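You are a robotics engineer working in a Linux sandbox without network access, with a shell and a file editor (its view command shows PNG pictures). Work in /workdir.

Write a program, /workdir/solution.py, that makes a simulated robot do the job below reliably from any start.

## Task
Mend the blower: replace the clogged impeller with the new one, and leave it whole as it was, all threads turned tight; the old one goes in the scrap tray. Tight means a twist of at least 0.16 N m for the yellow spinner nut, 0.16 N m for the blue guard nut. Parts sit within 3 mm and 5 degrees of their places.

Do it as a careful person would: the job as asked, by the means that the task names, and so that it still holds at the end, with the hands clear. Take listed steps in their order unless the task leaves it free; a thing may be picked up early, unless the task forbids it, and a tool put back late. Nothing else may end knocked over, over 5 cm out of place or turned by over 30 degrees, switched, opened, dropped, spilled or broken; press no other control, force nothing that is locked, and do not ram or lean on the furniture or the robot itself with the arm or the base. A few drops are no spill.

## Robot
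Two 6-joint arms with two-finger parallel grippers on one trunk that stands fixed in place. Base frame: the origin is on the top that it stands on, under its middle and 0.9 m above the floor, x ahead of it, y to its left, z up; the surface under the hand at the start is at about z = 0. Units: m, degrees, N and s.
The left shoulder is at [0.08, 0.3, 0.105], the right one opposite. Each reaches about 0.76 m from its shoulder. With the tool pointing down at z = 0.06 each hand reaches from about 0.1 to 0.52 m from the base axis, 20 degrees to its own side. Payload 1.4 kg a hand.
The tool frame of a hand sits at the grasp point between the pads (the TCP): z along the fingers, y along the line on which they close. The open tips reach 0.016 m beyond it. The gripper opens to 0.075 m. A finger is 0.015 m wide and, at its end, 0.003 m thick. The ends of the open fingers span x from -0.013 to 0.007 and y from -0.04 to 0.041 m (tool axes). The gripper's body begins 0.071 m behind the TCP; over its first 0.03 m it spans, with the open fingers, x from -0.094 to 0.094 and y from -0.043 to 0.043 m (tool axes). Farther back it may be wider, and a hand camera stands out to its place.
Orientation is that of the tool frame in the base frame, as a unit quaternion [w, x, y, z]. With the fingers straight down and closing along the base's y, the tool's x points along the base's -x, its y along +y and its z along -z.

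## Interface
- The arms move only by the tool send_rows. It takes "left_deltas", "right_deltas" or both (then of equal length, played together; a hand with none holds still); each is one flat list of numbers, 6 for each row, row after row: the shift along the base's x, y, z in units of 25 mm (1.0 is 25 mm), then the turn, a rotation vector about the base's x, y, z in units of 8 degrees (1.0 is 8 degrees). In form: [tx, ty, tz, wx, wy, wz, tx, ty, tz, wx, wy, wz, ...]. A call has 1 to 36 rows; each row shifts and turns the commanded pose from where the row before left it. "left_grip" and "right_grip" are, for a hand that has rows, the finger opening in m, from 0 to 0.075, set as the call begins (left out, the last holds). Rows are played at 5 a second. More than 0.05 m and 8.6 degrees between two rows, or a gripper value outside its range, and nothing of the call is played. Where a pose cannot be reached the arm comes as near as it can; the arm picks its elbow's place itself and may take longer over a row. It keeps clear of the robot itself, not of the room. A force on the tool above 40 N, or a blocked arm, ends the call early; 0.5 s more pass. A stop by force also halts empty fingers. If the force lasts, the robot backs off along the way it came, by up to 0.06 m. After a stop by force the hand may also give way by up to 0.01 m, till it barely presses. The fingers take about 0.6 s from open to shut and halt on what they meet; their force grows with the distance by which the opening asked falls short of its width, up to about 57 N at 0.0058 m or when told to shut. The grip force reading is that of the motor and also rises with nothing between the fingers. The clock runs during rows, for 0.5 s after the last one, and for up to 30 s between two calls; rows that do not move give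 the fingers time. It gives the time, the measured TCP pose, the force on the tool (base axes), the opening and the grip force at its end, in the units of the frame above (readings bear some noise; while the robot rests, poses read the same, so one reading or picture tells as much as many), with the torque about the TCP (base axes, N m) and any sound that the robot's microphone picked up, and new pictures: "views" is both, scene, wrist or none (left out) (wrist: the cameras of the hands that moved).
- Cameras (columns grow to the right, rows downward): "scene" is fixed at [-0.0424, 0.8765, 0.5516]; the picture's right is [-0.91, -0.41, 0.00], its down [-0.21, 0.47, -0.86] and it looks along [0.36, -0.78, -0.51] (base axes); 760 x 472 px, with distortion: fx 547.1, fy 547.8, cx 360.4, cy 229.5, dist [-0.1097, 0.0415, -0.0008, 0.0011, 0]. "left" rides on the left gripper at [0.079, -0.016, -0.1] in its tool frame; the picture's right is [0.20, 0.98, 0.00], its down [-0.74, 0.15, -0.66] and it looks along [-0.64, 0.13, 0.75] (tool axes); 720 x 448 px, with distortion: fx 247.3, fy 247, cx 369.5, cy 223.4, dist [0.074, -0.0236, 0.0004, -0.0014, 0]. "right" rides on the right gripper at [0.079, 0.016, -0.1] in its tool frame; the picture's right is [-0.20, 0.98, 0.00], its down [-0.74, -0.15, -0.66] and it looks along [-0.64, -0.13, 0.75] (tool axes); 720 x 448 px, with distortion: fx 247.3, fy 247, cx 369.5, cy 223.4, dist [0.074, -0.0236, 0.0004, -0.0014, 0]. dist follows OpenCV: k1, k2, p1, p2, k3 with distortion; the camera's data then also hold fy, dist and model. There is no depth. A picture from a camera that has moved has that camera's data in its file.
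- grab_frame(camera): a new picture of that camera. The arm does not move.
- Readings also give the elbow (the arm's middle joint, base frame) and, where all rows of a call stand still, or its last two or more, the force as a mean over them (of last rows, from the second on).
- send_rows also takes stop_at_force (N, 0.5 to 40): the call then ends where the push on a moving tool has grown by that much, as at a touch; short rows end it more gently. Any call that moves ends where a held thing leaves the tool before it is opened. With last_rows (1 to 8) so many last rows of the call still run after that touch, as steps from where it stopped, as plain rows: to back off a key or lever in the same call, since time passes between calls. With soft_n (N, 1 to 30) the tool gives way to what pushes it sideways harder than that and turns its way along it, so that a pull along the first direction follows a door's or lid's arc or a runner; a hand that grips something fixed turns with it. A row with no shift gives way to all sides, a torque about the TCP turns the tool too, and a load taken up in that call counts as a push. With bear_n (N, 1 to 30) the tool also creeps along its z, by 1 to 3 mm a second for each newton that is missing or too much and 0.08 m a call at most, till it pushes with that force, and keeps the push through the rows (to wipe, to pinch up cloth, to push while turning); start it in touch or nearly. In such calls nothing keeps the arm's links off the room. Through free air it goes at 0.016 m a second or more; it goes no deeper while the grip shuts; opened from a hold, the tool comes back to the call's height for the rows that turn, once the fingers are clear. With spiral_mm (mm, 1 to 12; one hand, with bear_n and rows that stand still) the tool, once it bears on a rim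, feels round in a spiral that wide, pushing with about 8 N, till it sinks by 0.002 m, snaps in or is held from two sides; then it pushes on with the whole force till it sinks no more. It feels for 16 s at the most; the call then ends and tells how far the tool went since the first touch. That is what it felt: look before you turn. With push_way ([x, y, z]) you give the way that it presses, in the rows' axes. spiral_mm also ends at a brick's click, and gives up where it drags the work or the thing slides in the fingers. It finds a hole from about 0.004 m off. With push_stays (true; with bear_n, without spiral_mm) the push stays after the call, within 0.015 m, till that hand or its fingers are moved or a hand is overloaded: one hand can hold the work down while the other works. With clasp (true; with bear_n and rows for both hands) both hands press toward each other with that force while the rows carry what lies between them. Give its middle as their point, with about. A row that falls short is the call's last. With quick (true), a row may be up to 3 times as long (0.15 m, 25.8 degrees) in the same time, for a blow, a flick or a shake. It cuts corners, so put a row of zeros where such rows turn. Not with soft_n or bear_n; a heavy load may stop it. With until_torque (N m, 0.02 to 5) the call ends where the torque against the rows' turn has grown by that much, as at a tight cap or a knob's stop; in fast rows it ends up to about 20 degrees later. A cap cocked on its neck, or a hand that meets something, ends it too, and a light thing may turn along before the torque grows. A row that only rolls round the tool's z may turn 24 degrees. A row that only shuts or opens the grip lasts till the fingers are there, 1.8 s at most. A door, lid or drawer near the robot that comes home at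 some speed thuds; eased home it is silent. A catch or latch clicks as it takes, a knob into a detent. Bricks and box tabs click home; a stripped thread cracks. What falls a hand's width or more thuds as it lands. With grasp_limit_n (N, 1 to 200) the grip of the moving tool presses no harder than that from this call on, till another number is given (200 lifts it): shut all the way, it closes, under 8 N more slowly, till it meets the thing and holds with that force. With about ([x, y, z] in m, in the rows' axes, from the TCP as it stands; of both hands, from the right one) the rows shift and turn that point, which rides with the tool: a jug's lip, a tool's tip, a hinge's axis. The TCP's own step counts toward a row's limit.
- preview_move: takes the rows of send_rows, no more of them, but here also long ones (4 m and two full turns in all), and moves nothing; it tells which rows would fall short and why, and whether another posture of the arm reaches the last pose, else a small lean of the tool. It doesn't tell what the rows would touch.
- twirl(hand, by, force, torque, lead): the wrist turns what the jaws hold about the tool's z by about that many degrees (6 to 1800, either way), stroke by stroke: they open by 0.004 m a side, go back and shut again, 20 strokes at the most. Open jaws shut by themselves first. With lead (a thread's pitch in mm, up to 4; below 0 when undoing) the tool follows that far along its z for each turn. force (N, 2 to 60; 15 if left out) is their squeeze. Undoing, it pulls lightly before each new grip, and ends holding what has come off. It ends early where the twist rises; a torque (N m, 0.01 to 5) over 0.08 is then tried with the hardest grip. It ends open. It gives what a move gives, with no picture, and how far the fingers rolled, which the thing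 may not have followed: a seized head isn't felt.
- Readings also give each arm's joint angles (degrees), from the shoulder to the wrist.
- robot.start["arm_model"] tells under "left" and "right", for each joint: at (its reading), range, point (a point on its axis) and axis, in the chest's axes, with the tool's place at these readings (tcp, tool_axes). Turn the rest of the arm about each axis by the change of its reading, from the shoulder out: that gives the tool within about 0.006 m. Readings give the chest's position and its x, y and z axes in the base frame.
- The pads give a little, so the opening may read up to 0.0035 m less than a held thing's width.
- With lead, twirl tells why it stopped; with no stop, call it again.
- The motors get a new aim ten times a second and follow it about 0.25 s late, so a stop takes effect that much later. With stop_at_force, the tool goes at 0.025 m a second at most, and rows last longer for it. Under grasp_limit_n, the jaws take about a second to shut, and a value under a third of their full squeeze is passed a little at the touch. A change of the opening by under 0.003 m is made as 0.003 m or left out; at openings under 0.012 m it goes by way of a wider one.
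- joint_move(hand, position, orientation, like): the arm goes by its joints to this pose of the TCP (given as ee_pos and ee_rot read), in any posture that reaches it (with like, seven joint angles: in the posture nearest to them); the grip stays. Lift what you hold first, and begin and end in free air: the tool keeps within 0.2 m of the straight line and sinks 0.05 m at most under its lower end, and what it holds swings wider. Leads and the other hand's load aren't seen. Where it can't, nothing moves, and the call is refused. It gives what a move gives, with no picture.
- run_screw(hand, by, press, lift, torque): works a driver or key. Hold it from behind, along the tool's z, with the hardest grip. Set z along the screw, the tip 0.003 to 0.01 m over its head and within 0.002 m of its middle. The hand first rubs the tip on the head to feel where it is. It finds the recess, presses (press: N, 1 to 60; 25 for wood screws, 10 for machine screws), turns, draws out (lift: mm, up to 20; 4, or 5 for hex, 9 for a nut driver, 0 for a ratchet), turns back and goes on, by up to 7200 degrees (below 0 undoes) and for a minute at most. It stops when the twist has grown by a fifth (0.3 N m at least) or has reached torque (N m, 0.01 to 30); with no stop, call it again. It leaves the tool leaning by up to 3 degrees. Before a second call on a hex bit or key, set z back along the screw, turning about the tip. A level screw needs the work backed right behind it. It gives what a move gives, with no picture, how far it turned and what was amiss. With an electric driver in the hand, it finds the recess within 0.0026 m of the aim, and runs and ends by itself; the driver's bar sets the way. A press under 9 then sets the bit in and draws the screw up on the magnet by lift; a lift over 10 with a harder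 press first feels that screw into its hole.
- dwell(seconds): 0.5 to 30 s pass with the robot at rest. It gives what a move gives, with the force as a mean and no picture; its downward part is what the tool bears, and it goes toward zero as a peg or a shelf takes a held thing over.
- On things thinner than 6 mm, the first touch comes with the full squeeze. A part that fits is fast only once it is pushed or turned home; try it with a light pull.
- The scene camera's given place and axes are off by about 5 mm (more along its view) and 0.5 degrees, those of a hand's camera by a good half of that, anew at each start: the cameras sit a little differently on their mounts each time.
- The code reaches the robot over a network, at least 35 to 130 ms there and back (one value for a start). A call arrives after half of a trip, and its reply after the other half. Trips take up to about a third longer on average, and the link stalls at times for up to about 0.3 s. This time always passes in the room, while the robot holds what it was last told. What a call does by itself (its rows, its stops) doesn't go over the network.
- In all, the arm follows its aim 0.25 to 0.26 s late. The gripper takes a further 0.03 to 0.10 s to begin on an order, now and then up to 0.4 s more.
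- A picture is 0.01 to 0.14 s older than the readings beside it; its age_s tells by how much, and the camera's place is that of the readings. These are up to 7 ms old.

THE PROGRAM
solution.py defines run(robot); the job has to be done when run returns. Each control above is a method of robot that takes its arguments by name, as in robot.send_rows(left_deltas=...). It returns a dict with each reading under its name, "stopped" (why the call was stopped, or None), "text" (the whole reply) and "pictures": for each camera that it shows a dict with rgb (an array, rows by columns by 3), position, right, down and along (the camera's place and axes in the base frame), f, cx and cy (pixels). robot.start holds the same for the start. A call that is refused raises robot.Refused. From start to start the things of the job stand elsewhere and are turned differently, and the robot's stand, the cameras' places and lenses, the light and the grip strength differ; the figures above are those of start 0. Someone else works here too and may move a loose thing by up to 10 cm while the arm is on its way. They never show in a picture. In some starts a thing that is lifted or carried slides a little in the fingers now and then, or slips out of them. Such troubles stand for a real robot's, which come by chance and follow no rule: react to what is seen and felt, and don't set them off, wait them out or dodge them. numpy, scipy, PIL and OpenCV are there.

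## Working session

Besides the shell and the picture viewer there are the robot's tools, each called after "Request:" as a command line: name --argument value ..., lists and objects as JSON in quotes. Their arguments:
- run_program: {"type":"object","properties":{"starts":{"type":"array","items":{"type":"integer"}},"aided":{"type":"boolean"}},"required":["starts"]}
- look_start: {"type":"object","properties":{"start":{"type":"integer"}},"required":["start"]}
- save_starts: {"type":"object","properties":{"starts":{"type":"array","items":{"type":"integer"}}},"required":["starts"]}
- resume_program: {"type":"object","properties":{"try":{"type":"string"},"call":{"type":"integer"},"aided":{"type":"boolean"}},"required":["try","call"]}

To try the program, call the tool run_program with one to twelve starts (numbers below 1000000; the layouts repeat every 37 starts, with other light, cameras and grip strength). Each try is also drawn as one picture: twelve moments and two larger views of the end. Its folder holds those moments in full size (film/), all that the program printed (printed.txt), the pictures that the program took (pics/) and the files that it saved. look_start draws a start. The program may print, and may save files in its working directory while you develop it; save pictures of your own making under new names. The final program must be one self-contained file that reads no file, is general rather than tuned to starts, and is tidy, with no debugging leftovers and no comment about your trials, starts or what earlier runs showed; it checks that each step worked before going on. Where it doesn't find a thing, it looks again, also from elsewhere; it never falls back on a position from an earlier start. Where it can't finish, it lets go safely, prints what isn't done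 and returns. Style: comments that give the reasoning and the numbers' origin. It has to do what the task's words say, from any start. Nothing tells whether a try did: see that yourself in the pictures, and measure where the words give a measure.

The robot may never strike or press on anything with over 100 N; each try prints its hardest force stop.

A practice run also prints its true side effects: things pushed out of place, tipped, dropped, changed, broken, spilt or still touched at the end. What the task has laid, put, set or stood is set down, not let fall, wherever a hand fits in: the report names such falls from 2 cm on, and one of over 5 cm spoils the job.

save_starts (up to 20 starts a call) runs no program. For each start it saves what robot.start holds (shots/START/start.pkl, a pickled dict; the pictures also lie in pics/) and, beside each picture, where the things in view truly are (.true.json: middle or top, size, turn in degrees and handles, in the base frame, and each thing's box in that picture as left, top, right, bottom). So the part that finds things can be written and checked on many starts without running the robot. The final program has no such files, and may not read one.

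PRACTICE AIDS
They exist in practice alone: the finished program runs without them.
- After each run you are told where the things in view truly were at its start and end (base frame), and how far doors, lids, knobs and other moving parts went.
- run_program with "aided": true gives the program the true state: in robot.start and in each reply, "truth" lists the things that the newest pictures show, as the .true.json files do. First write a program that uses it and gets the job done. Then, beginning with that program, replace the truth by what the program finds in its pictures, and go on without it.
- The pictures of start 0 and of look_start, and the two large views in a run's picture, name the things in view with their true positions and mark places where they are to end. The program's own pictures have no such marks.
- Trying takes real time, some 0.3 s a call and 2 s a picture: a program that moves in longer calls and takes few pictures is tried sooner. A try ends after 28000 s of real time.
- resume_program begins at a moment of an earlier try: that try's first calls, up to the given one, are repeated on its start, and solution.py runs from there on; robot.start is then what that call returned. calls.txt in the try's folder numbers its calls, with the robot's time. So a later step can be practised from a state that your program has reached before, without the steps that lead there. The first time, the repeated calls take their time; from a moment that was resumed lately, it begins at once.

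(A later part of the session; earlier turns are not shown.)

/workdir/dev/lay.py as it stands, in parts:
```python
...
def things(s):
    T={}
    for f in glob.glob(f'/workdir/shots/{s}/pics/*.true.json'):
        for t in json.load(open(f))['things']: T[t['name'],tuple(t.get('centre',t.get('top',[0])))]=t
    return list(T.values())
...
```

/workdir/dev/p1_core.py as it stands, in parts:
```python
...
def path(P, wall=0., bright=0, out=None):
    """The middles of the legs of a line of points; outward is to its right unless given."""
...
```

```bash
cd /workdir; cat dev/p2_arm.py; cat dev/p3_parts.py
```

```text
# ---------------------------------------------------------------- the arms

GRIP = frame((0, 0, .008))      # the middle of the pads' ends, in the tool frame; all poses here are of this point
JOINTS = [0, 1, 3, 4, 5, 6]     # the third of the seven listed joints is a dummy


class Unfinished(Exception):
    pass


class Chain:
    """The arm as its motors believe it to be."""

    def __init__(self, model, chest):
        self.home, self.limits = np.array(model['at'])[JOINTS], np.array(model['range'])[JOINTS]
        self.points = np.array(model['point'])[JOINTS] + chest
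        self.axes = np.array(model['axis'])[JOINTS]
        self.axes /= np.linalg.norm(self.axes, axis=1)[:, None]
        self.tool = frame(np.add(model['tcp'], chest), Rotation.from_matrix(np.array(model['tool_axes']).T).as_matrix())

    def fk(self, q, with_jacobian=False):
        R, t, P, A = np.eye(3), np.zeros(3), [], []
        for point, axis, angle in zip(self.points, self.axes, q - self.home):
            P.append(R @ point + t)
            A.append(R @ axis)
            R = R @ rot(axis * angle)
            t = P[-1] - R @ point
        T = frame(t, R) @ self.tool
        return (T, np.vstack([np.cross(A, T[:3, 3] - P).T, np.transpose(A)])) if with_jacobian else T

    def bearing(self, p):
        return np.degrees(np.arctan2(p[1] - self.points[0, 1], p[0] - self.points[0, 0]))

    def ik(self, T, q=None):
        if q is None:       # elbow up, hand down
            az = self.bearing(T[:3, 3])
            q = np.array([az * self.axes[0, 2], 15, 90, 75, 90, wrap(heading(T) - az) * self.axes[5, 2]])
        for _ in range(25):
            now, J = self.fk(q, True)
            e = gap(T, now)
            e[3:] = np.radians(e[3:])
            if np.abs(e).max() < 2e-5:
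                return q
            dq = np.degrees(np.linalg.solve(J.T @ J + 1e-6 * np.eye(6), J.T @ e))
            q = q + dq * min(1, 20 / np.abs(dq).max())
        return None


class Arm:
    """One arm, moved in true coordinates.

    The readings come from the motors, whose zeros are off by degrees. `errors` holds the six joint
    offsets, a shift of the whole arm and the camera's slip on its mount; Survey learns them.
    """
    PRIOR = np.array([.8, .8, 1.8, 3.5, 1.5, 1.7] + [.0035] * 3 + [.0025] * 3 + [.3] * 3)

    def __init__(self, robot, side):
        self.robot, self.side = robot, side
        self.chain = Chain(robot.start['arm_model'][side], np.array(robot.start['chest position']))
        self.foot = self.chain.points[0, :2]
        self.errors = np.zeros(15)
        self.bias = np.zeros(6)         # what the command needs beyond the aim to overcome sag and friction
        self.mount = None
        self.note(robot.start)
        self.mount = inv(self.tcp) @ Picture(robot.start['pictures'][side]).T
        self.sent, self.aim = self.tcp, self.q

    def note(self, reply):
        r = {k[len(self.side) + 1:]: v for k, v in reply.items() if k.startswith(self.side + '_')}
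        self.reply, self.picture = reply, None
        self.tcp = frame(r['ee_pos'], Rotation.from_quat(np.roll(r['ee_rot'], -1)).as_matrix())
        self.width, self.squeeze = r['gripper_width'], r['gripper_force']
        self.force, self.moment = np.array(r.get('mean force', r['wrist_force'])), np.array(r['moment'])
        if self.mount is not None and self.side in reply.get('pictures', {}):
            self.picture = Picture(reply['pictures'][self.side])
            self.tcp = self.picture.T @ inv(self.mount)     # the camera's axes come with more digits
        coarse = np.array(r['joint angles'])[JOINTS]
        fine = self.chain.ik(self.tcp, coarse)
        self.q = coarse if fine is None else fine

    def shift(self, errors):
        # The offsets leave the hand's place nearly right in the starting posture and grow from there.
        return errors[6:9] + self.chain.tool[:3, 3] - self.chain.fk(self.chain.home + errors[:6])[:3, 3]

    def true_tool(self, q, errors):
        return frame(self.shift(errors)) @ self.chain.fk(q + errors[:6])

    def lens(self, errors=None):
        """The camera in the tool frame."""
        return nudge(self.mount, (self.errors if errors is None else errors)[9:])

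    def camera(self, errors=None):
        errors = self.errors if errors is None else errors
        return self.true_tool(self.q, errors) @ self.lens(errors)

    def pose(self, q=None):
        return self.true_tool(self.q if q is None else q, self.errors) @ GRIP

    def solve(self, T, margin=3., near=None):
        """Motor angles that put the grip truly at T, or None."""
        offsets = self.errors[:6]
        q = self.chain.ik(frame(-self.shift(self.errors)) @ T @ inv(GRIP), None if near is None else near + offsets)
        if q is None:
            return None
        q = q - offsets
        room = min((q - self.chain.limits[:, 0]).min(), (self.chain.limits[:, 1] - q).min())
        return q if room > margin and q[2] > 35 else None      # a nearly straight elbow is weak and inexact

    def eased(self, T):
        """T tipped outward by as little as brings it within reach: the wrist bends by 88 degrees at most."""
        az = np.radians(self.chain.bearing(T[:3, 3]))
        for tip in np.arange(0, 70, 2.5):
            tipped = nudge(T, [0, 0, 0, tip * np.sin(az), -tip * np.cos(az), 0])
            if self.solve(tipped, 4.) is not None:
                return tipped
        raise Unfinished('a place is out of reach')

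    def facing(self, p, turn=0., lean=0.):
        """A downward pose at p, turned by `turn` from the arm's own plane."""
        return self.eased(downward(p, self.chain.bearing(p) + turn, lean))

    def send(self, angles, grip=None, wait=0, still=0, look=False, **options):
        """Plays one row for each set of motor angles, with `wait` rows at rest before and `still` after."""
        rows = [np.zeros(6)] * wait
        for q in angles:
            T = self.chain.fk(np.clip(q + self.bias, *(self.chain.limits + [.7, -.7]).T))
            rows.append(gap(T, self.sent) / ([.025] * 3 + [8.] * 3))
            self.sent, self.aim = T, q
        rows += [np.zeros(6)] * still
        for start in range(0, len(rows), 36):
            args = {self.side + '_deltas': np.ravel(rows[start:start + 36]).tolist(), **options}
            if grip is not None:
                args[self.side + '_grip'] = float(grip)
            if look and start + 36 >= len(rows):
                args['views'] = 'wrist'
            self.note(self.robot.send_rows(**args))
            cut = bool(self.reply['stopped']) or 'out of reach' in self.reply['text']
            if cut or 'bear_n' in options:       # the robot goes on from where the hand now is
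                self.sent, self.aim = self.tcp, self.q - self.bias
            if cut:
                return False
        return True

    def steps(self, way, step, turn):
        """Angles along way(0..1), eased at both ends, in rows of at most `step` m and `turn` degrees."""
        n = 1
        while True:
            t = np.arange(1, n + 1) / n
            qs = [way(s) for s in t - .5 * np.sin(2 * np.pi * t) / (2 * np.pi)]
            if any(q is None for q in qs):
                raise Unfinished('a pose on the way is out of reach')
            Ts = [self.sent] + [self.chain.fk(q + self.bias) for q in qs]
            d = np.array([gap(b, a) for a, b in zip(Ts, Ts[1:])])
            size = np.c_[np.linalg.norm(d[:, :3], axis=1) / step, np.linalg.norm(d[:, 3:], axis=1) / turn]
            if size.max() <= 1:
                return qs
            if n > 150:
                raise Unfinished('the way has a jump')
            n = max(n + 1, int(n * min(size.max(), 4)))

    def catch_up(self):
        """Takes what was last commanded as the aim, so that a way can begin there without a jump."""
        q = self.chain.ik(self.sent, self.aim + self.bias)
        self.aim = self.aim if q is None else q - self.bias

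    def line(self, T, step=.03, turn=7.5, **options):
        self.catch_up()
        T0 = self.pose(self.aim)
        d = gap(T, T0)
        return self.send(self.steps(lambda s: self.solve(nudge(T0, d * s), -3., self.aim), step, turn), **options)

    def swing(self, T, step=.045, turn=8., **options):
        """Goes to T evenly in every joint."""
        self.catch_up()
        q0, q1 = self.aim, self.solve(T, 0.)
        if q1 is None:
            raise Unfinished('a pose is out of reach')
        return self.send(self.steps(lambda s: q0 + (q1 - q0) * s, step, turn), **options)

    def miss(self):
        d = gap(self.pose(self.aim), self.pose())
        return norm(d[:3]), norm(d[3:])

    def settle(self, within=.001, tries=3, **options):
        """In free air: adds what the soft joints fall short by to the command until the hand is there."""
        for _ in range(tries):
            metres, degrees = self.miss()
            if metres < within and degrees < 700 * within:
                break
            self.bias = np.clip(self.bias + .9 * np.clip(self.aim - self.q, -2.5, 2.5), -6, 6)
            self.send([self.aim], **options)

    def look(self):
        if self.picture is None:
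            self.send([], still=1, look=True)
        return self.picture


class Survey:
    """Kalman filter over both arms' errors and the place (x, y, yaw) of the blower and of one loose thing."""
    BLOWER, LOOSE = slice(30, 33), slice(33, 36)
    VIEW_NOISE = spread(.0005, .15)         # play in the joints
    STEPS = np.array([.01] * 6 + [1e-5] * 6 + [.01] * 3 + [1e-5, 1e-5, .01])

    def __init__(self, arms):
        self.x = np.zeros(36)
        self.P = np.diag(np.r_[Arm.PRIOR, Arm.PRIOR, np.ones(6)] ** 2)
        self.own = {arm.side: np.arange(15) + 15 * i for i, arm in enumerate(arms)}
        self.arms = arms

    def expect(self, thing, place, metres, degrees):
        self.x[thing] = place
        self.P[thing, :] = self.P[:, thing] = 0
        self.loosen(thing, metres, degrees)

    def loosen(self, thing, metres, degrees):
        self.P[thing, thing] += np.diag([metres, metres, degrees]) ** 2

    def where(self, thing):
        return level(*self.x[thing])

    def observe(self, arm, model, thing, search=0, share=.55, count=40):
        """Fits the model in the arm's picture; returns the camera's pose in the model's frame, or None."""
        pic, own = arm.look(), self.own[arm.side]
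        i = np.r_[own, np.arange(36)[thing]]

        def view(x):
            return inv(level(*x[15:])) @ arm.camera(x[:15])

        self.P[own[:6], own[:6]] += .03 ** 2      # sag makes the offsets drift with the posture
        x0, P = self.x[i], self.P[np.ix_(i, i)]
        T0, J = jacobian(view, x0, self.STEPS)
        S = J @ P @ J.T + self.VIEW_NOISE
        T, H, met_share, met = fit_view(pic, model, T0, S, search)
        d = gap(T, T0)
        self.last = met_share, met, d @ np.linalg.solve(S, d), d
        if met_share < share or met < count or d @ np.linalg.solve(S, d) > 60:
            return None
        x = x0
        for _ in range(3):
            Tx, J = jacobian(view, x, self.STEPS)
            W = np.linalg.inv(J @ P @ J.T + self.VIEW_NOISE)
            step = self.P[:, i] @ J.T @ W @ (gap(T, Tx) + J @ (x - x0))
            x = x0 + step[i]
        C = self.P[:, i] @ J.T
        self.P = self.P - C @ (W - W @ np.linalg.solve(W + H, W)) @ C.T
        self.x = self.x + step
        for a in self.arms:
            a.errors = self.x[self.own[a.side]]
        return T


# ---------------------------------------------------------------- the parts (measured in pictures of them)

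STUD = .098         # each guard stud lies this far from the shaft, along the blower's x


def guard_model():
    parts = [ring(.087, .120, 120, wall=.004), ring(.060, .120, 96, -1, wall=.004, bright=1),
             ring(.036, .120, 32, -1, wall=.003, bright=1), ring(.039, .120, 32, wall=.003, bright=1),
             ring(.012, .140, 24, wall=.02)]
    for a, b in ((.017, .033), (.042, .057)):
        spoke = np.vstack([edge((a, -.0018, .12), (b, -.0018, .12), 4, wall=.003, bright=1),
                           edge((b, .0018, .12), (a, .0018, .12), 4, wall=.003, bright=1)])
        parts += [placed(spoke, level(0, 0, 45 * k)) for k in range(8)]
    return np.vstack(parts)


GUARD = guard_model()
```

```bash
cd /workdir; cat dev/dbg.py dev/e5.py dev/ana.py dev/fake.py dev/lm.py dev/lay.py
```

```text
# ======== dev harness
import pickle, traceback, time
LOG = []
NOTES = open('notes.txt', 'w')
np.set_printoptions(linewidth=250, suppress=True, precision=4)
def say(*a):
    print('#%d t=%.0f' % (len(LOG) - 1, LOG[-1]['clock']), *a, file=NOTES, flush=True)
def pack(r):
    r = dict(r); r['pictures'] = {k: {**v, 'rgb': cv2.imencode('.png', v['rgb'])[1]} for k, v in r.get('pictures', {}).items()}
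    return r
class Rec:
    def __init__(s, robot):
        s.robot = robot; s.start = robot.start; s.Refused = robot.Refused; LOG.append(pack(robot.start))
    def __getattr__(s, name):
        def f(**k):
            r = getattr(s.robot, name)(**k); e = pack(r); e['call'] = (name, k); LOG.append(e); return r
        return f
_note = Arm.note
def note(s, reply):
    _note(s, reply)
    LOG[-1]['dbg'] = dict(side=s.side, q=s.q, sent=getattr(s, 'sent', None), aim=getattr(s, 'aim', None), bias=s.bias, errors=s.errors, mount=s.mount, pose=s.pose(), tcp=s.tcp)
Arm.note = note
_obs = Survey.observe
def observe(s, arm, model, thing, *a, **k):
    T = _obs(s, arm, model, thing, *a, **k)
    LOG[-1].setdefault('fits', []).append((model, T, s.x.copy()))
    say('  obs', arm.side[0], 'ok' if T is not None else 'FAIL', 'share %.2f n %d chi %.0f' % s.last[:3], np.round(s.last[3] * [1000, 1000, 1000, 1, 1, 1], 1), s.x[thing])
    return T
Survey.observe = observe
def extra(r):
    std = ('clock', 'left_', 'right_', 'chest', 'left joints', 'right joints', 'truth')
    return ' | '.join(l for l in r['text'].split('\n') if l and not l.startswith(std))
def show(a, tag=''):
    d = gap(a.pose(), a.pose(a.aim))
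    say(tag, 'G', np.round(a.pose()[:3, 3] * 1000, 1), 'yaw %.0f' % heading(a.pose()), 'miss', np.round(d * [1000, 1000, 1000, 1, 1, 1], 1), 'F', np.round(a.force, 1), 'M', a.moment, 'w %.1f/%.0f' % (a.width * 1000, a.squeeze), a.reply['stopped'] or '', extra(a.reply))
def truth(r, name): return [t for t in r.get('truth', []) if t['name'] == name and 'centre' in t]
def tell(a, *names):
    say('   truth', *[(n[:6], t['centre'], t['yaw'], t['tilt']) for n in names for t in truth(a.reply, n)])
def guarded(f):
    def run(robot):
        try: f(Rec(robot))
        except Exception: say(traceback.format_exc()); print(traceback.format_exc()[-400:])
        finally: pickle.dump(LOG, open('log.pkl', 'wb'))
    return run

def plan(a,p,span=192):
    best=None; az=a.chain.bearing(p)
    for lean in (0,5,10,15,20,25,30):
        q0=a.solve(downward(p,az,lean),4.)
        if q0 is None: continue
        lim=[]
        for s in(-1,1):
            q,y=q0,0
            while y<132:
                q=a.solve(downward(p,az+s*(y+6),lean),4.,q)
                if q is None: break
                y+=6
            lim.append(az+s*y)
        if best is None or lim[1]-lim[0]>best[2]-best[1]: best=(lean,*lim)
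        if lim[1]-lim[0]>=span: break
    return best
def arc(a,p,lean,y0,y1,rate=22,dz=0):
    n=int(np.ceil(abs(y1-y0)/rate)); q=a.aim; out=[]
    for i in range(1,n+1):
        q=a.solve(downward(p+[0,0,dz*i/n],y0+(y1-y0)*i/n,lean),-5,q); out.append(q)
    return out
def undo(a,S,p,name,hand=1,maxs=20):
    lean,y0,y1=plan(a,p); say('plan',lean,y0,y1)
    if hand<0: y0,y1=y1,y0
    a.swing(a.eased(downward(p+[0,0,.03],y0,lean)),grip=.044); a.line(downward(p,y0,lean),step=.012); a.settle(); show(a,'at'); 
    z0=p[2]; tot=0
    for k in range(maxs):
        a.send([],grip=0.,still=1); show(a,'shut'); zs=a.pose()[2,3]
        if k==0:
            y=y0
            for j in range(10):
                a.send(arc(a,p,lean,y,y+4*hand,2),still=2); y+=4*hand; show(a,'  creep')
            a.send(arc(a,p,lean,y,y1),quick=True)
        else: a.send(arc(a,p,lean,y0,y1),quick=True)
        tot+=abs(y1-y0); show(a,'turned %d'%tot)
        if tot>1000:
            a.line(downward(p+[0,0,.008],y1,lean),still=1,look=True); show(a,'  pull'); tell(a,name)
            if a.miss()[0]<.0035 or a.pose()[2,3]>p[2]+.0055:
                a.line(a.eased(downward(p+[0,0,.02],y1,lean)),still=1,look=True); show(a,'  pull2'); tell(a,name)
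                if a.pose()[2,3]>p[2]+.013: return lean,y1
            a.line(downward(p,y1,lean))
        p=p+[0,0,.001*abs(y1-y0)/360]
        a.send(arc(a,p,lean,y1,y0),grip=.044,wait=2,quick=True); show(a,'back'); a.settle(.002)
    raise Unfinished('still on')
def putdown(a,p,lean=0):
    g=a.pose()[:3,3]; a.swing(a.facing(np.r_[g[:2],.19])); a.swing(a.facing(np.r_[p[:2],.19],0,lean)); a.swing(a.facing(np.add(p,[0,0,.02]),0,lean)); a.settle(); a.look(); show(a,'above')
    T=a.facing(np.array(p)+[0,0,.02],0,lean)
    a.line(lifted(T,-.016),step=.008); show(a,'near')
    for k in range(5): a.line(lifted(T,-.018-.002*k),still=2); show(a,' down')
    a.send([],grip=.044,still=2,look=True); show(a,'open'); a.line(lifted(T,.05),still=1,look=True); a.swing(a.facing(np.r_[p[:2],.19]))
@guarded
def run(robot):
    G=truth(robot.start,'grey inlet guard')[0]; arms=[Arm(robot,'left'),Arm(robot,'right')]; S=Survey(arms); a=arms[G['centre'][1]<0]; sg=np.sign(G['centre'][1])
    S.expect(S.BLOWER,[*G['centre'][:2],G['yaw']],.005,2); g=np.r_[G['centre'][:2],.185]
    a.swing(a.facing(np.r_[a.foot+[.25,0],.21]))
    for turn,dp in((0,[0,0,.01]),(80,[0,0,0]),(-80,[0,0,0]),(0,[.04,0,0])):
        a.swing(a.facing(g+dp,turn),still=1,look=True); show(a,'view'); S.observe(a,GUARD,S.BLOWER,60 if turn==0 else 30)
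    say('errors',a.errors)
    B=S.where(S.BLOWER); nuts=sorted([apply(B,[s*STUD,0,.133]) for s in(-1,1)],key=lambda n:norm(n[:2]-a.foot))
    for i,n in enumerate(nuts):
        a.swing(a.facing(n+[0,0,.04],0),still=1,look=True); S.loosen(S.BLOWER,.002,1); S.observe(a,GUARD,S.BLOWER,20)
        n=min([apply(S.where(S.BLOWER),[s*STUD,0,.133]) for s in(-1,1)],key=lambda m:norm(m-n))
        lean,_=undo(a,S,n,'blue guard nut'); putdown(a,[.15,-.64+.06*i,.011] if sg<0 else [.15+.07*i,.64,.011],lean)
    a.swing(a.facing(g),still=1,look=True,grip=.044); S.loosen(S.BLOWER,.003,2); S.observe(a,GUARD,S.BLOWER,20)
    B=S.where(S.BLOWER); T=a.facing(apply(B,[0,0,.165]),0,10); T=lifted(T,-.032)
    a.swing(lifted(T,.02)); a.line(T,step=.01); a.settle(); a.look(); show(a,'knob'); a.send([],grip=0.,still=2,look=True); show(a,'shut')
    for dz in(.004,.008,.012,.02,.03): a.line(lifted(T,dz),still=2,look=dz>.01); show(a,'lift'); tell(a,'grey inlet guard')
    putdown(a,[.01,sg*.56,.017],np.degrees(np.arccos(-T[2,2]))); tell(a,'grey inlet guard')
    for turn,dp in((0,[0,0,.0]),(80,[0,0,-.02]),(-80,[0,0,-.02]),(0,[.04,0,-.02]),(0,[-.05,0,-.02]),(0,[0,0,-.05])):
        a.swing(a.facing(g+dp,turn),still=1,look=True); show(a,'view')
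    tell(a,'spare hood blower','yellow spinner nut','clogged impeller')
    p=apply(B,[0,0,.097]); lean,y0,y1=plan(a,p); y=(y0+y1)/2; lean=max(lean,10)
    a.swing(a.eased(downward(p+[0,0,.04],y,lean)),grip=.04); a.line(downward(p,y,lean),step=.01); a.settle(); a.look(); show(a,'yellow'); a.send([],grip=0.,still=2,look=True); show(a,'shut')
    for d in [4]*6+[20]+[-4]*12+[-20]:
        a.send(arc(a,p,lean,y,y+d,2 if abs(d)<5 else 5),still=2,look=abs(d)>5); y+=d; show(a,'creep %d'%d)
        if abs(d)>5: tell(a,'spare hood blower','yellow spinner nut','clogged impeller')
        if abs(a.moment[2])>.5: break
    a.send([],grip=.04,still=2,look=True)
import sys,pickle,glob,numpy as np,cv2,importlib.util,io,os
np.set_printoptions(linewidth=200,suppress=True,precision=2)
src=''.join(open(f).read() for f in sorted(glob.glob('/workdir/dev/p[0-9]_*.py')))
exec(src,globals())
def load(run):
    L=pickle.load(open(glob.glob(f'/workdir/runs/{run}/log.pkl')[0],'rb'))
    return L
def pic(r,side=None):
    side=side or r['dbg']['side']; d=dict(r['pictures'][side])
    if d['rgb'].ndim!=3: d['rgb']=cv2.imdecode(d['rgb'],1)
    return Picture(d)
def cam(r):
    d=r['dbg']; return d['pose']@inv(GRIP)@nudge(d['mount'],d['errors'][9:])
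def blower(L,i):
    for r in L[i::-1]:
        if 'fits' in r: return level(*r['fits'][-1][2][30:33])
def overlay(p,M,T,sc=2,im=None,col=(0,255,0),only=True):
    if im is None: im=cv2.resize(p.rgb[...,::-1],None,fx=sc,fy=sc,interpolation=cv2.INTER_CUBIC)
    if M.shape[1]>3: u,n,ok=outline(p,M,T)
    else: u=p.project(M,T); ok=np.ones(len(u),bool)
    for v,o in zip(u,ok):
        if np.abs(v).max()<3000 and (o or not only): cv2.circle(im,tuple(np.round(((v+0.5)*sc-0.5)*8).astype(int)),8,col if o else (0,0,255),-1,cv2.LINE_AA,3)
    return im
def top(p,T,z,half=.125,res=.0003,c=(0,0)):
    a=np.arange(-half,half,res); X,Y=np.meshgrid(a+c[0],-a+c[1]); u=p.project(np.stack([X,Y,X*0+z],-1),T).astype(np.float32)
    return cv2.remap(p.rgb[...,::-1],u[...,0],u[...,1],cv2.INTER_CUBIC)
def gam(im,g=.55): return (255*(im/255.)**g).astype(np.uint8)
def sheet(ims,cols,name='m.jpg'):
    ims=list(ims)
    while len(ims)%cols: ims.append(ims[0]*0)
    cv2.imwrite('/workdir/dev/'+name,np.vstack([np.hstack(ims[i:i+cols]) for i in range(0,len(ims),cols)]),[1,92])
# dry run against a kinematic stand-in, to catch plain errors
import sys,pickle,numpy as np,importlib.util,os,time
os.makedirs('/tmp/fk',exist_ok=True); os.chdir('/tmp/fk')
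sp=importlib.util.spec_from_file_location('s','/workdir/solution.py'); m=importlib.util.module_from_spec(sp); sp.loader.exec_module(m)
import json,glob
class Fake:
    class Refused(Exception): pass
    def __init__(s,n):
        s.start=pickle.load(open(f'/workdir/shots/{n}/start.pkl','rb')); s.start['truth']=sum([json.load(open(f))['things'] for f in glob.glob(f'/workdir/shots/{n}/pics/*.true.json')],[])
        s.r=dict(s.start); s.T={}; s.C={}; s.M={}; s.t=0
        for h in('left','right'):
            s.T[h]=m.frame(s.r[h+'_ee_pos'],m.Rotation.from_quat(np.roll(s.r[h+'_ee_rot'],-1)).as_matrix()); s.C[h]=m.Chain(s.r['arm_model'][h],np.array(s.r['chest position'])); s.M[h]=m.inv(s.T[h])@m.Picture(s.r['pictures'][h]).T
    def send_rows(s,**k):
        r=dict(s.r); r['pictures']={}; r['stopped']=None; r['text']=''
        for h in('left','right'):
            if h+'_deltas' not in k: continue
            R=np.reshape(k[h+'_deltas'],(-1,6))*([.025]*3+[8]*3); assert 1<=len(R)<=36; s.t+=len(R)*.2+.6; f=3 if k.get('quick') else 1
            for d in R:
                assert m.norm(d[:3])<.05*f and m.norm(d[3:])<8.6*f,d
                s.T[h]=m.nudge(s.T[h],d)
            T=s.T[h]; q=s.C[h].ik(T); r[h+'_ee_pos']=T[:3,3].tolist(); r[h+'_ee_rot']=np.roll(m.Rotation.from_matrix(T[:3,:3]).as_quat(),1).tolist(); r[h+'_joint angles']=np.insert(q,2,0).tolist()
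            if 'views' in k: c=T@s.M[h]; r['pictures'][h]={**s.start['pictures'][h],'position':c[:3,3],'right':c[:3,0],'down':c[:3,1],'along':c[:3,2]}
        r['clock']=s.t; s.r=r; return r
t=time.time(); f=Fake(int(sys.argv[1])); m.run(f); print('cpu',time.time()-t,'sim',f.t,'calls',len(m.LOG))
import sys,cv2,numpy as np,pickle,glob
# lm.py run cols scale idx[:cam] ...
run,cols,sc=sys.argv[1],int(sys.argv[2]),float(sys.argv[3]); ims=[]
L=pickle.load(open(glob.glob(f'/workdir/runs/{run}*/log.pkl')[0],'rb'))
A=sys.argv[4:] or [f'{i}:{c}' for i,r in enumerate(L) for c in r.get('pictures',{}) if i]
for a in A:
    i,_,c=a.partition(':'); P=L[int(i)]['pictures']; c=c or [k for k in P if k!='scene'][0]
    im=P[c]['rgb']; im=(im if im.ndim==3 else cv2.imdecode(im,1))[...,::-1].copy(); im=cv2.resize(im,(int(720*sc),int(448*sc)),interpolation=cv2.INTER_AREA if sc<1 else cv2.INTER_CUBIC)
    cv2.putText(im,a,(4,16),0,0.55,(0,255,255),2); ims.append(im)
while len(ims)%cols: ims.append(ims[0]*0)
cv2.imwrite('/workdir/dev/m.jpg',np.vstack([np.hstack(ims[i:i+cols]) for i in range(0,len(ims),cols)]),[1,92])
import json,glob,numpy as np,cv2
def things(s):
    T={}
    for f in glob.glob(f'/workdir/shots/{s}/pics/*.true.json'):
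        for t in json.load(open(f))['things']: T[t['name'],tuple(t.get('centre',t.get('top',[0])))]=t
    return list(T.values())
if __name__=='__main__':
  ims=[]
  for s in range(37):
    im=np.full((230,300,3),255,np.uint8); px=lambda x,y:(int(150-y*240),int(200-x*240))
    for y in(.3,-.3):
        cv2.circle(im,px(.06,y),int(.44*240),(200,255,200),1); cv2.circle(im,px(.06,y),10,(0,0,0),-1)
    cv2.circle(im,px(0,0),8,(0,0,0),-1)
    for t in things(s):
        n=t['name']; c=t.get('centre',t.get('top'))
        col={'new impeller':(0,160,0),'scrap tray':(0,0,255),'blue guard nut':(255,0,0),'spare hood blower':(0,0,0)}.get(n,(150,150,150))
        if 'corners' in t: cv2.polylines(im,[np.array([px(*p[:2]) for p in t['corners']])],True,(255,180,100)); continue
        if 'size' not in t or n in('clogged impeller','yellow spinner nut','grey inlet guard'): continue
        a=np.radians(t.get('yaw',0)); R=np.array([[np.cos(a),-np.sin(a)],[np.sin(a),np.cos(a)]])
        cv2.polylines(im,[np.array([px(*(c[:2]+R@(np.array(k)*t['size'][:2]/2))) for k in((1,1),(1,-1),(-1,-1),(-1,1))])],True,col)
    cv2.putText(im,str(s),(3,15),0,.5,(0,0,0)); im[-1]=0; im[:,-1]=0; ims.append(im)
  ims+=[ims[0]*0]*5
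  cv2.imwrite('m.png',np.vstack([np.hstack(ims[i:i+6]) for i in range(0,42,6)]))
```

View /workdir/start0/pics/000_scene.png

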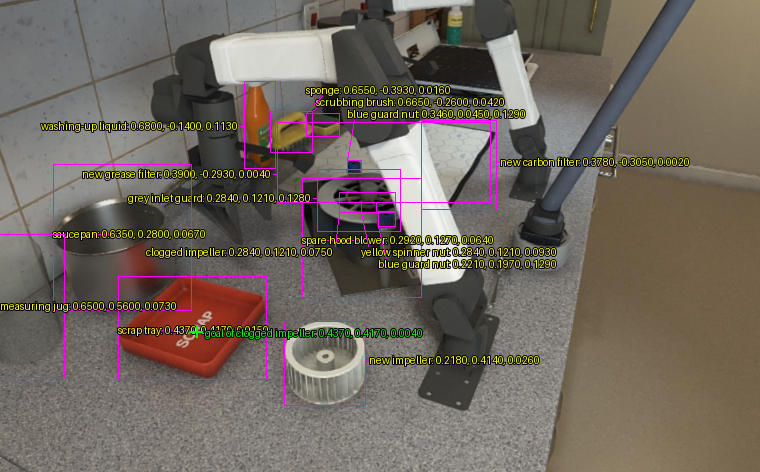

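```bash
cd /workdir; ls runs; ls runs/008_start0; cat runs/008_start0/notes.txt | cut -c1-200 | tail -70; python3 - <<'E'
import sys; sys.path.insert(0,'dev')
from lay import things
for t in things(0): print(t)
E
```

```text
002_start1
004_start0
005_start0
006_start0
007_start1
007_start2
007_start23
007_start3
007_start4
007_start5
007_start6
007_start9
008_start0
008_start23
008_start3
008_start4
calls.txt
film
film.png
log.pkl
notes.txt
pics
printed.txt
solution.py
#80 t=160 back G [348.3  44.5 134.2] yaw -120 miss [ 0.8 -0.9 -1.  -0.2  0.  -0. ] F [-0.6  0.7  0.1] M [0.01 0.01 0.05] w 43.8/0  
#81 t=161 shut G [347.9  44.7 135.2] yaw -120 miss [ 0.4 -0.7  0.  -0.1 -0.1 -0. ] F [-1.2  1.1 -1.2] M [-0.02 -0.01  0.04] w 0.0/44  
#82 t=164 turned 936 G [347.5  44.3 135. ] yaw 36 miss [-0.  -1.1 -0.2  0.1  0.3 -0.2] F [-0.4  0.4 -1. ] M [-0.07 -0.01  0.01] w 0.0/44  
#83 t=167 back G [349.7  45.  135.9] yaw -119 miss [ 2.2 -0.4  0.3 -0.1 -0.2  0.2] F [-3.7  2.9 -1.5] M [ 0.03 -0.04  0.01] w 44.4/0  
#85 t=168 shut G [346.7  44.7 135.5] yaw -120 miss [-0.8 -0.7 -0.1  0.   0.  -0.1] F [-0.3  0.5 -0.1] M [0.   0.   0.04] w 0.0/42  
#86 t=171 turned 1092 G [345.9  44.4 134.3] yaw 36 miss [-1.6 -1.  -1.3 -0.3  0.5 -0.7] F [ 0.1 -0.4  0.5] M [-0.03 -0.02  0.01] w 0.0/42  
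#87 t=172   pull G [345.2  44.9 143.1] yaw 36 miss [-2.3 -0.5 -0.5 -0.3  0.4 -0.7] F [-1.7  1.2 -0.6] M [ 0.01  0.02 -0.02] w 0.0/42  
#87 t=172    truth ('blue g', [0.271, 0.301, 0.132], 12.0, 0) ('blue g', [0.308, 0.109, 0.129], -79.0, 0)
#88 t=173   pull2 G [345.8  45.4 153.6] yaw 36 miss [-1.7 -0.  -2.   0.3  0.4 -0.4] F [ 1.4 -2.3  0.5] M [0.06 0.02 0.02] w 0.0/43  
#88 t=173    truth ('blue g', [0.271, 0.301, 0.132], 12.0, 0) ('blue g', [0.308, 0.109, 0.129], -79.0, 0)
#92 t=184 above G [219.  638.9  30.6] yaw 64 miss [-1.  -1.1 -0.4 -0.2  0.2 -0.4] F [0.5 0.6 0.6] M [ 0.01  0.   -0.02] w 0.0/42  
#93 t=185 near G [219.1 637.8  14.6] yaw 64 miss [-0.9 -2.2 -0.4 -0.3  0.2 -0.5] F [-1.7 -3.  -0.2] M [0.03 0.02 0.  ] w 0.0/42  
#94 t=186  down G [219.7 638.5  13.4] yaw 64 miss [-0.3 -1.5  0.4 -0.3  0.1 -0.5] F [-0.4  0.   0.7] M [-0.03  0.01 -0.03] w 0.0/42  
#95 t=187  down G [219.4 638.   11.4] yaw 64 miss [-0.6 -2.   0.4 -0.3  0.2 -0.5] F [-1.  -0.2  0.7] M [-0.05 -0.04  0.  ] w 0.0/43  
#96 t=188  down G [219.4 637.9  10.9] yaw 64 miss [-0.6 -2.1  1.9 -0.4  0.3 -0.5] F [-0.4  1.2  6.1] M [-0.07  0.    0.02] w 0.0/43  
#97 t=190  down G [219.3 637.9  10.8] yaw 64 miss [-0.7 -2.1  3.8 -0.4  0.3 -0.5] F [0.6 2.1 9.9] M [-0.09 -0.02 -0.01] w 0.0/43  
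#98 t=191  down G [219.1 637.7  10.3] yaw 64 miss [-0.9 -2.3  5.3 -0.3  0.3 -0.5] F [ 0.7  1.7 13.8] M [-0.08  0.02  0.02] w 0.0/43  
#99 t=192 open G [222.2 636.8  11.3] yaw 65 miss [ 2.2 -3.2  6.3 -0.4 -0.1 -0.1] F [ 0.6 -1.6  1.8] M [0.01 0.03 0.08] w 44.1/0  
#102 t=200   obs l FAIL share 0.06 n 15 chi 17 [14.6 -6.8  0.1 -0.  -0.1  1. ] [  0.2852   0.121  -50.51  ]
#106 t=204 knob G [284.9 120.7 132.7] yaw -39 miss [-0.3 -0.3 -0.3  0.1  0.2 -0.1] F [-0.6  1.4 -1.2] M [ 0.03 -0.01  0.  ] w 44.1/0  
#107 t=205 shut G [285.4 122.7 132.9] yaw -39 miss [ 0.2  1.6 -0.1  0.5  0.  -0.1] F [-0.5  1.4 -0.2] M [-0.03 -0.01  0.  ] w 0.0/44  
#108 t=206 lift G [286.1 121.2 136.4] yaw -39 miss [ 0.9  0.2 -0.6  0.5 -0.1 -0.1] F [-0.6  0.8 -1.1] M [ 0.03 -0.02  0.02] w 0.0/44  
#108 t=206    truth ('grey i', [0.289, 0.205, 0.128], -79.0, 0)
#109 t=208 lift G [285.8 120.8 139.9] yaw -39 miss [ 0.6 -0.2 -1.1  0.3 -0.1 -0.1] F [-1.4  0.8 -1.2] M [ 0.04 -0.04  0.  ] w 0.0/44  
#109 t=208    truth ('grey i', [0.289, 0.205, 0.128], -79.0, 0)
#110 t=209 lift G [285.9 121.3 144.2] yaw -39 miss [ 0.8  0.2 -0.8  0.2 -0.1 -0.1] F [-0.7  1.2 -0.9] M [-0.02 -0.03  0.02] w 0.0/44  
#110 t=209    truth ('grey i', [0.289, 0.205, 0.128], -79.0, 0)
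#111 t=210 lift G [286.  121.5 152. ] yaw -39 miss [ 0.8  0.4 -1.   0.2 -0.1 -0. ] F [-1.4  1.1 -1.1] M [ 0.01 -0.03  0.03] w 0.0/44  
#111 t=210    truth ('grey i', [0.289, 0.205, 0.128], -79.0, 0)
#112 t=211 lift G [285.3 121.9 162. ] yaw -39 miss [ 0.1  0.9 -1.   0.2 -0.1 -0. ] F [-1.5  1.1 -1.2] M [-0.02 -0.06  0.01] w 0.0/44  
#112 t=211    truth ('grey i', [0.289, 0.205, 0.128], -79.0, 0)
#118 t=222 above G [  9.8 559.7  36.2] yaw 101 miss [-0.2 -0.3 -0.8 -0.2 -0.1  0.3] F [ 0.5 -0.2 -0.9] M [ 0.04 -0.02 -0.02] w 0.0/44  
#119 t=223 near G [  9.2 560.   20.7] yaw 101 miss [-0.8 -0.  -0.3 -0.2 -0.2  0.2] F [-0.5  0.7  1.6] M [-0.02  0.01  0.01] w 0.0/44  
#120 t=224  down G [  9.1 560.5  18.9] yaw 101 miss [-0.9  0.5 -0.1 -0.2 -0.1  0.3] F [ 0.6 -1.   0.6] M [-0.01  0.04  0.02] w 0.0/44  
#121 t=225  down G [  8.8 560.2  17.2] yaw 101 miss [-1.2  0.2  0.2 -0.2 -0.1  0.3] F [0.2 0.  0.8] M [-0.03  0.02  0.  ] w 0.0/44  
#122 t=226  down G [  8.8 560.2  15.2] yaw 101 miss [-1.2  0.2  0.2 -0.3 -0.2  0.3] F [0.1 0.8 0.4] M [-0.03 -0.01  0.03] w 0.0/43  
#123 t=228  down G [  9.3 560.5  12.6] yaw 101 miss [-0.7  0.5 -0.4 -0.2 -0.2  0.2] F [ 0.2 -0.2  1.1] M [ 0.   -0.01  0.01] w 0.0/44  
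#124 t=229  down G [  8.8 560.4  11.5] yaw 101 miss [-1.2  0.4  0.5 -0.2 -0.2  0.2] F [ 0.4 -0.2  3.1] M [-0.02  0.03  0.04] w 0.0/44  
#125 t=230 open G [ 25.2 563.3  13.3] yaw 101 miss [15.2  3.3  2.3  0.7 -4.7  0.4] F [4.4 0.8 6.6] M [-0.03  0.03 -0.02] w 44.1/0  
#127 t=233    truth ('grey i', [0.289, 0.205, 0.128], -79.0, 0)
#128 t=239 view G [285.9 123.3 184.4] yaw -39 miss [ 1.9  2.3 -0.6 -0.   0.   0.1] F [0.5 0.8 0.2] M [0.02 0.   0.03] w 44.4/0  
#129 t=243 view G [285.2 122.8 163.9] yaw 41 miss [ 1.2  1.8 -1.1  0.3  0.  -0.2] F [ 0.6 -0.9  1.4] M [ 0.03  0.04 -0.01] w 44.4/0  
#130 t=250 view G [285.7 122.8 164.5] yaw -118 miss [ 1.7  1.8 -0.5 -0.1 -0.2  0.4] F [ 2.1 -0.7  0.2] M [-0.03 -0.02  0.04] w 44.4/0  
#131 t=254 view G [325.  121.1 163.7] yaw -34 miss [ 1.   0.1 -1.3  0.3 -0.1 -0.1] F [-1.8  0.3 -0.4] M [ 0.01  0.01 -0.03] w 44.4/0  
#132 t=255 view G [236.5 121.9 163.4] yaw -46 miss [ 2.5  0.9 -1.6  0.2 -0.1  0. ] F [ 2.4 -2.6  1.6] M [-0.02  0.04 -0.02] w 44.4/0  
#133 t=256 view G [286.2 122.2 133.8] yaw -39 miss [ 2.2  1.2 -1.2 -0.  -0.2  0. ] F [-1.9  1.2  0.1] M [ 0.03  0.02 -0.01] w 44.4/0  
#133 t=256    truth ('spare ', [0.3, 0.207, 0.064], -79.0, 0) ('yellow', [0.289, 0.205, 0.093], -79.0, 0) ('clogge', [0.289, 0.205, 0.075], -79.0, 0)
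#139 t=262 yellow G [285.6 122.4 130. ] yaw -39 miss [-0.1  0.3  0.5 -0.1 -0.2  0.1] F [ 1. -1.  8.] M [ 0.13 -0.04  0.02] w 39.4/0  stops so far: 1, the hardest at 59 N
#140 t=264 shut G [286.5 125.7 130.2] yaw -38 miss [ 0.9  3.6  0.7  0.2 -0.4  0.5] F [ 0.8 -0.1  8. ] M [ 0.09 -0.01  0.02] w 0.0/39  stops so far: 1, the hardest at 59 N
#141 t=265 creep 4 G [286.7 125.  130.6] yaw -38 miss [-0.3  0.8 -2.1 -0.2  0.   0.2] F [-0.8 -0.5  4.9] M [0.06 0.01 0.01] w 0.3/1 stopped in row 2 (left hand): the force on the tool passed its limit
#142 t=266 creep 4 G [286.7 125.2 130.4] yaw -37 miss [-0.3  0.8 -2.1 -0.2  0.   0.1] F [-2.2  0.9  7.2] M [0.01 0.02 0.02] w 0.3/1 stopped in row 2 (left hand): the force on the tool passed its limit
#142 t=266 Traceback (most recent call last):
  File "solution.py", line 515, in run
    try: f(Rec(robot))
         ~^^^^^^^^^^^^
  File "solution.py", line 594, in run
    a.send(arc(a,p,lean,y,y+d,2 if abs(d)<5 else 5),still=2,look=abs(d)>5); y+=d; show(a,'creep %d'%d)
    ~~~~~~^^^^^^^^^^^^^^^^^^^^^^^^^^^^^^^^^^^^^^^^^^^^^^^^^^^^^^^^^^^^^^^^
  File "solution.py", line 341, in send
    self.note(self.robot.send_rows(**args))
              ~~~~~~~~~~~~~~~~~~~~^^^^^^^^
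  File "solution.py", line 490, in f
    r = getattr(s.robot, name)(**k); e = pack(r); e['call'] = (name, k); LOG.append(e); return r
           ~~~~~~~~~~~~^^
Refused: row 1 steps farther than a row can; nothing moved

{'name': 'spare hood blower', 'centre': [0.292, 0.127, 0.064], 'size': [0.22, 0.179, 0.128], 'yaw': -51.0, 'tilt': 0, 'foot_top_z': [0.0, 0.128], 'box': [-14, -16, 225, 161]}
{'name': 'new impeller', 'centre': [0.218, 0.414, 0.026], 'size': [0.104, 0.104, 0.052], 'yaw': 67.0, 'tilt': 0, 'foot_top_z': [0.0, 0.052]}
{'name': 'grey inlet guard', 'centre': [0.284, 0.121, 0.128], 'size': [0.22, 0.174, 0.024], 'yaw': -51.0, 'tilt': 0, 'foot_top_z': [0.116, 0.14], 'box': [-10, -17, 104, 68]}
{'name': 'yellow spinner nut', 'centre': [0.284, 0.121, 0.093], 'size': [0.026, 0.026, 0.016], 'yaw': -51.0, 'tilt': 0, 'foot_top_z': [0.085, 0.101]}
{'name': 'blue guard nut', 'centre': [0.221, 0.197, 0.129], 'size': [0.026, 0.026, 0.016], 'yaw': -51.0, 'tilt': 0, 'foot_top_z': [0.121, 0.137]}
{'name': 'blue guard nut', 'centre': [0.346, 0.045, 0.129], 'size': [0.026, 0.026, 0.016], 'yaw': -51.0, 'tilt': 0, 'foot_top_z': [0.121, 0.137]}
{'name': 'clogged impeller', 'centre': [0.284, 0.121, 0.075], 'size': [0.104, 0.104, 0.052], 'yaw': -51.0, 'tilt': 0, 'foot_top_z': [0.049, 0.101]}
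{'name': 'scrap tray', 'top': [0.437, 0.417, 0.004], 'size': [0.154, 0.154], 'yaw': -86.0}
{'name': 'new grease filter', 'centre': [0.39, -0.293, 0.004], 'corners': [[0.569, -0.555, 0.005], [0.569, -0.032, 0.005], [0.212, -0.033, 0.005], [0.212, -0.555, 0.005]], 'top_z': 0.007, 'own_corners': [[0.212, -0.033, 0.005], [0.212, -0.555, 0.005], [0.569, -0.555, 0.005], [0.569, -0.032, 0.005]], 'lies_open': 1.0, 'box': [-15, 142, 49, 209]}
{'name': 'new carbon filter', 'centre': [0.378, -0.305, 0.002], 'corners': [[0.557, -0.567, 0.002], [0.558, -0.044, 0.002], [0.199, -0.045, 0.002], [0.2, -0.567, 0.002]], 'top_z': 0.003, 'own_corners': [[0.199, -0.045, 0.002], [0.2, -0.567, 0.002], [0.557, -0.567, 0.002], [0.558, -0.044, 0.002]], 'lies_open': 1.0}
{'name': 'scrap tray', 'centre': [0.437, 0.417, 0.015], 'size': [0.16, 0.16, 0.03], 'yaw': -86.0, 'tilt': 0, 'foot_top_z': [0.0, 0.03], 'box': [387, 89, 616, 257]}
{'name': 'saucepan', 'centre': [0.635, 0.28, 0.067], 'size': [0.345, 0.18, 0.133], 'yaw': -90.0, 'tilt': 0, 'foot_top_z': [0.0, 0.133], 'handles': [[0.635, 0.17, 0.116]], 'box': [127, 245, 428, 370]}
{'name': 'scrubbing brush', 'centre': [0.665, -0.26, 0.042], 'size': [0.163, 0.063, 0.084], 'yaw': -95.0, 'tilt': 0, 'foot_top_z': [0.0, 0.084], 'handles': [[0.666, -0.25, 0.075]]}
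{'name': 'sponge', 'centre': [0.655, -0.393, 0.016], 'corners': [[0.704, -0.371, 0.003], [0.616, -0.356, 0.003], [0.606, -0.415, 0.017], [0.694, -0.43, 0.029]], 'top_z': 0.032}
{'name': 'washing-up liquid', 'centre': [0.68, -0.14, 0.113], 'size': [0.078, 0.05, 0.225], 'yaw': -80.0, 'tilt': 0, 'foot_top_z': [0.0, 0.225], 'box': [-15, 245, 39, 310]}
{'name': 'measuring jug', 'centre': [0.65, 0.56, 0.073], 'size': [0.173, 0.12, 0.145], 'yaw': 110.0, 'tilt': 0, 'foot_top_z': [0.0, 0.145], 'handles': [[0.623, 0.636, 0.08]], 'box': [509, 314, 602, 422]}
```

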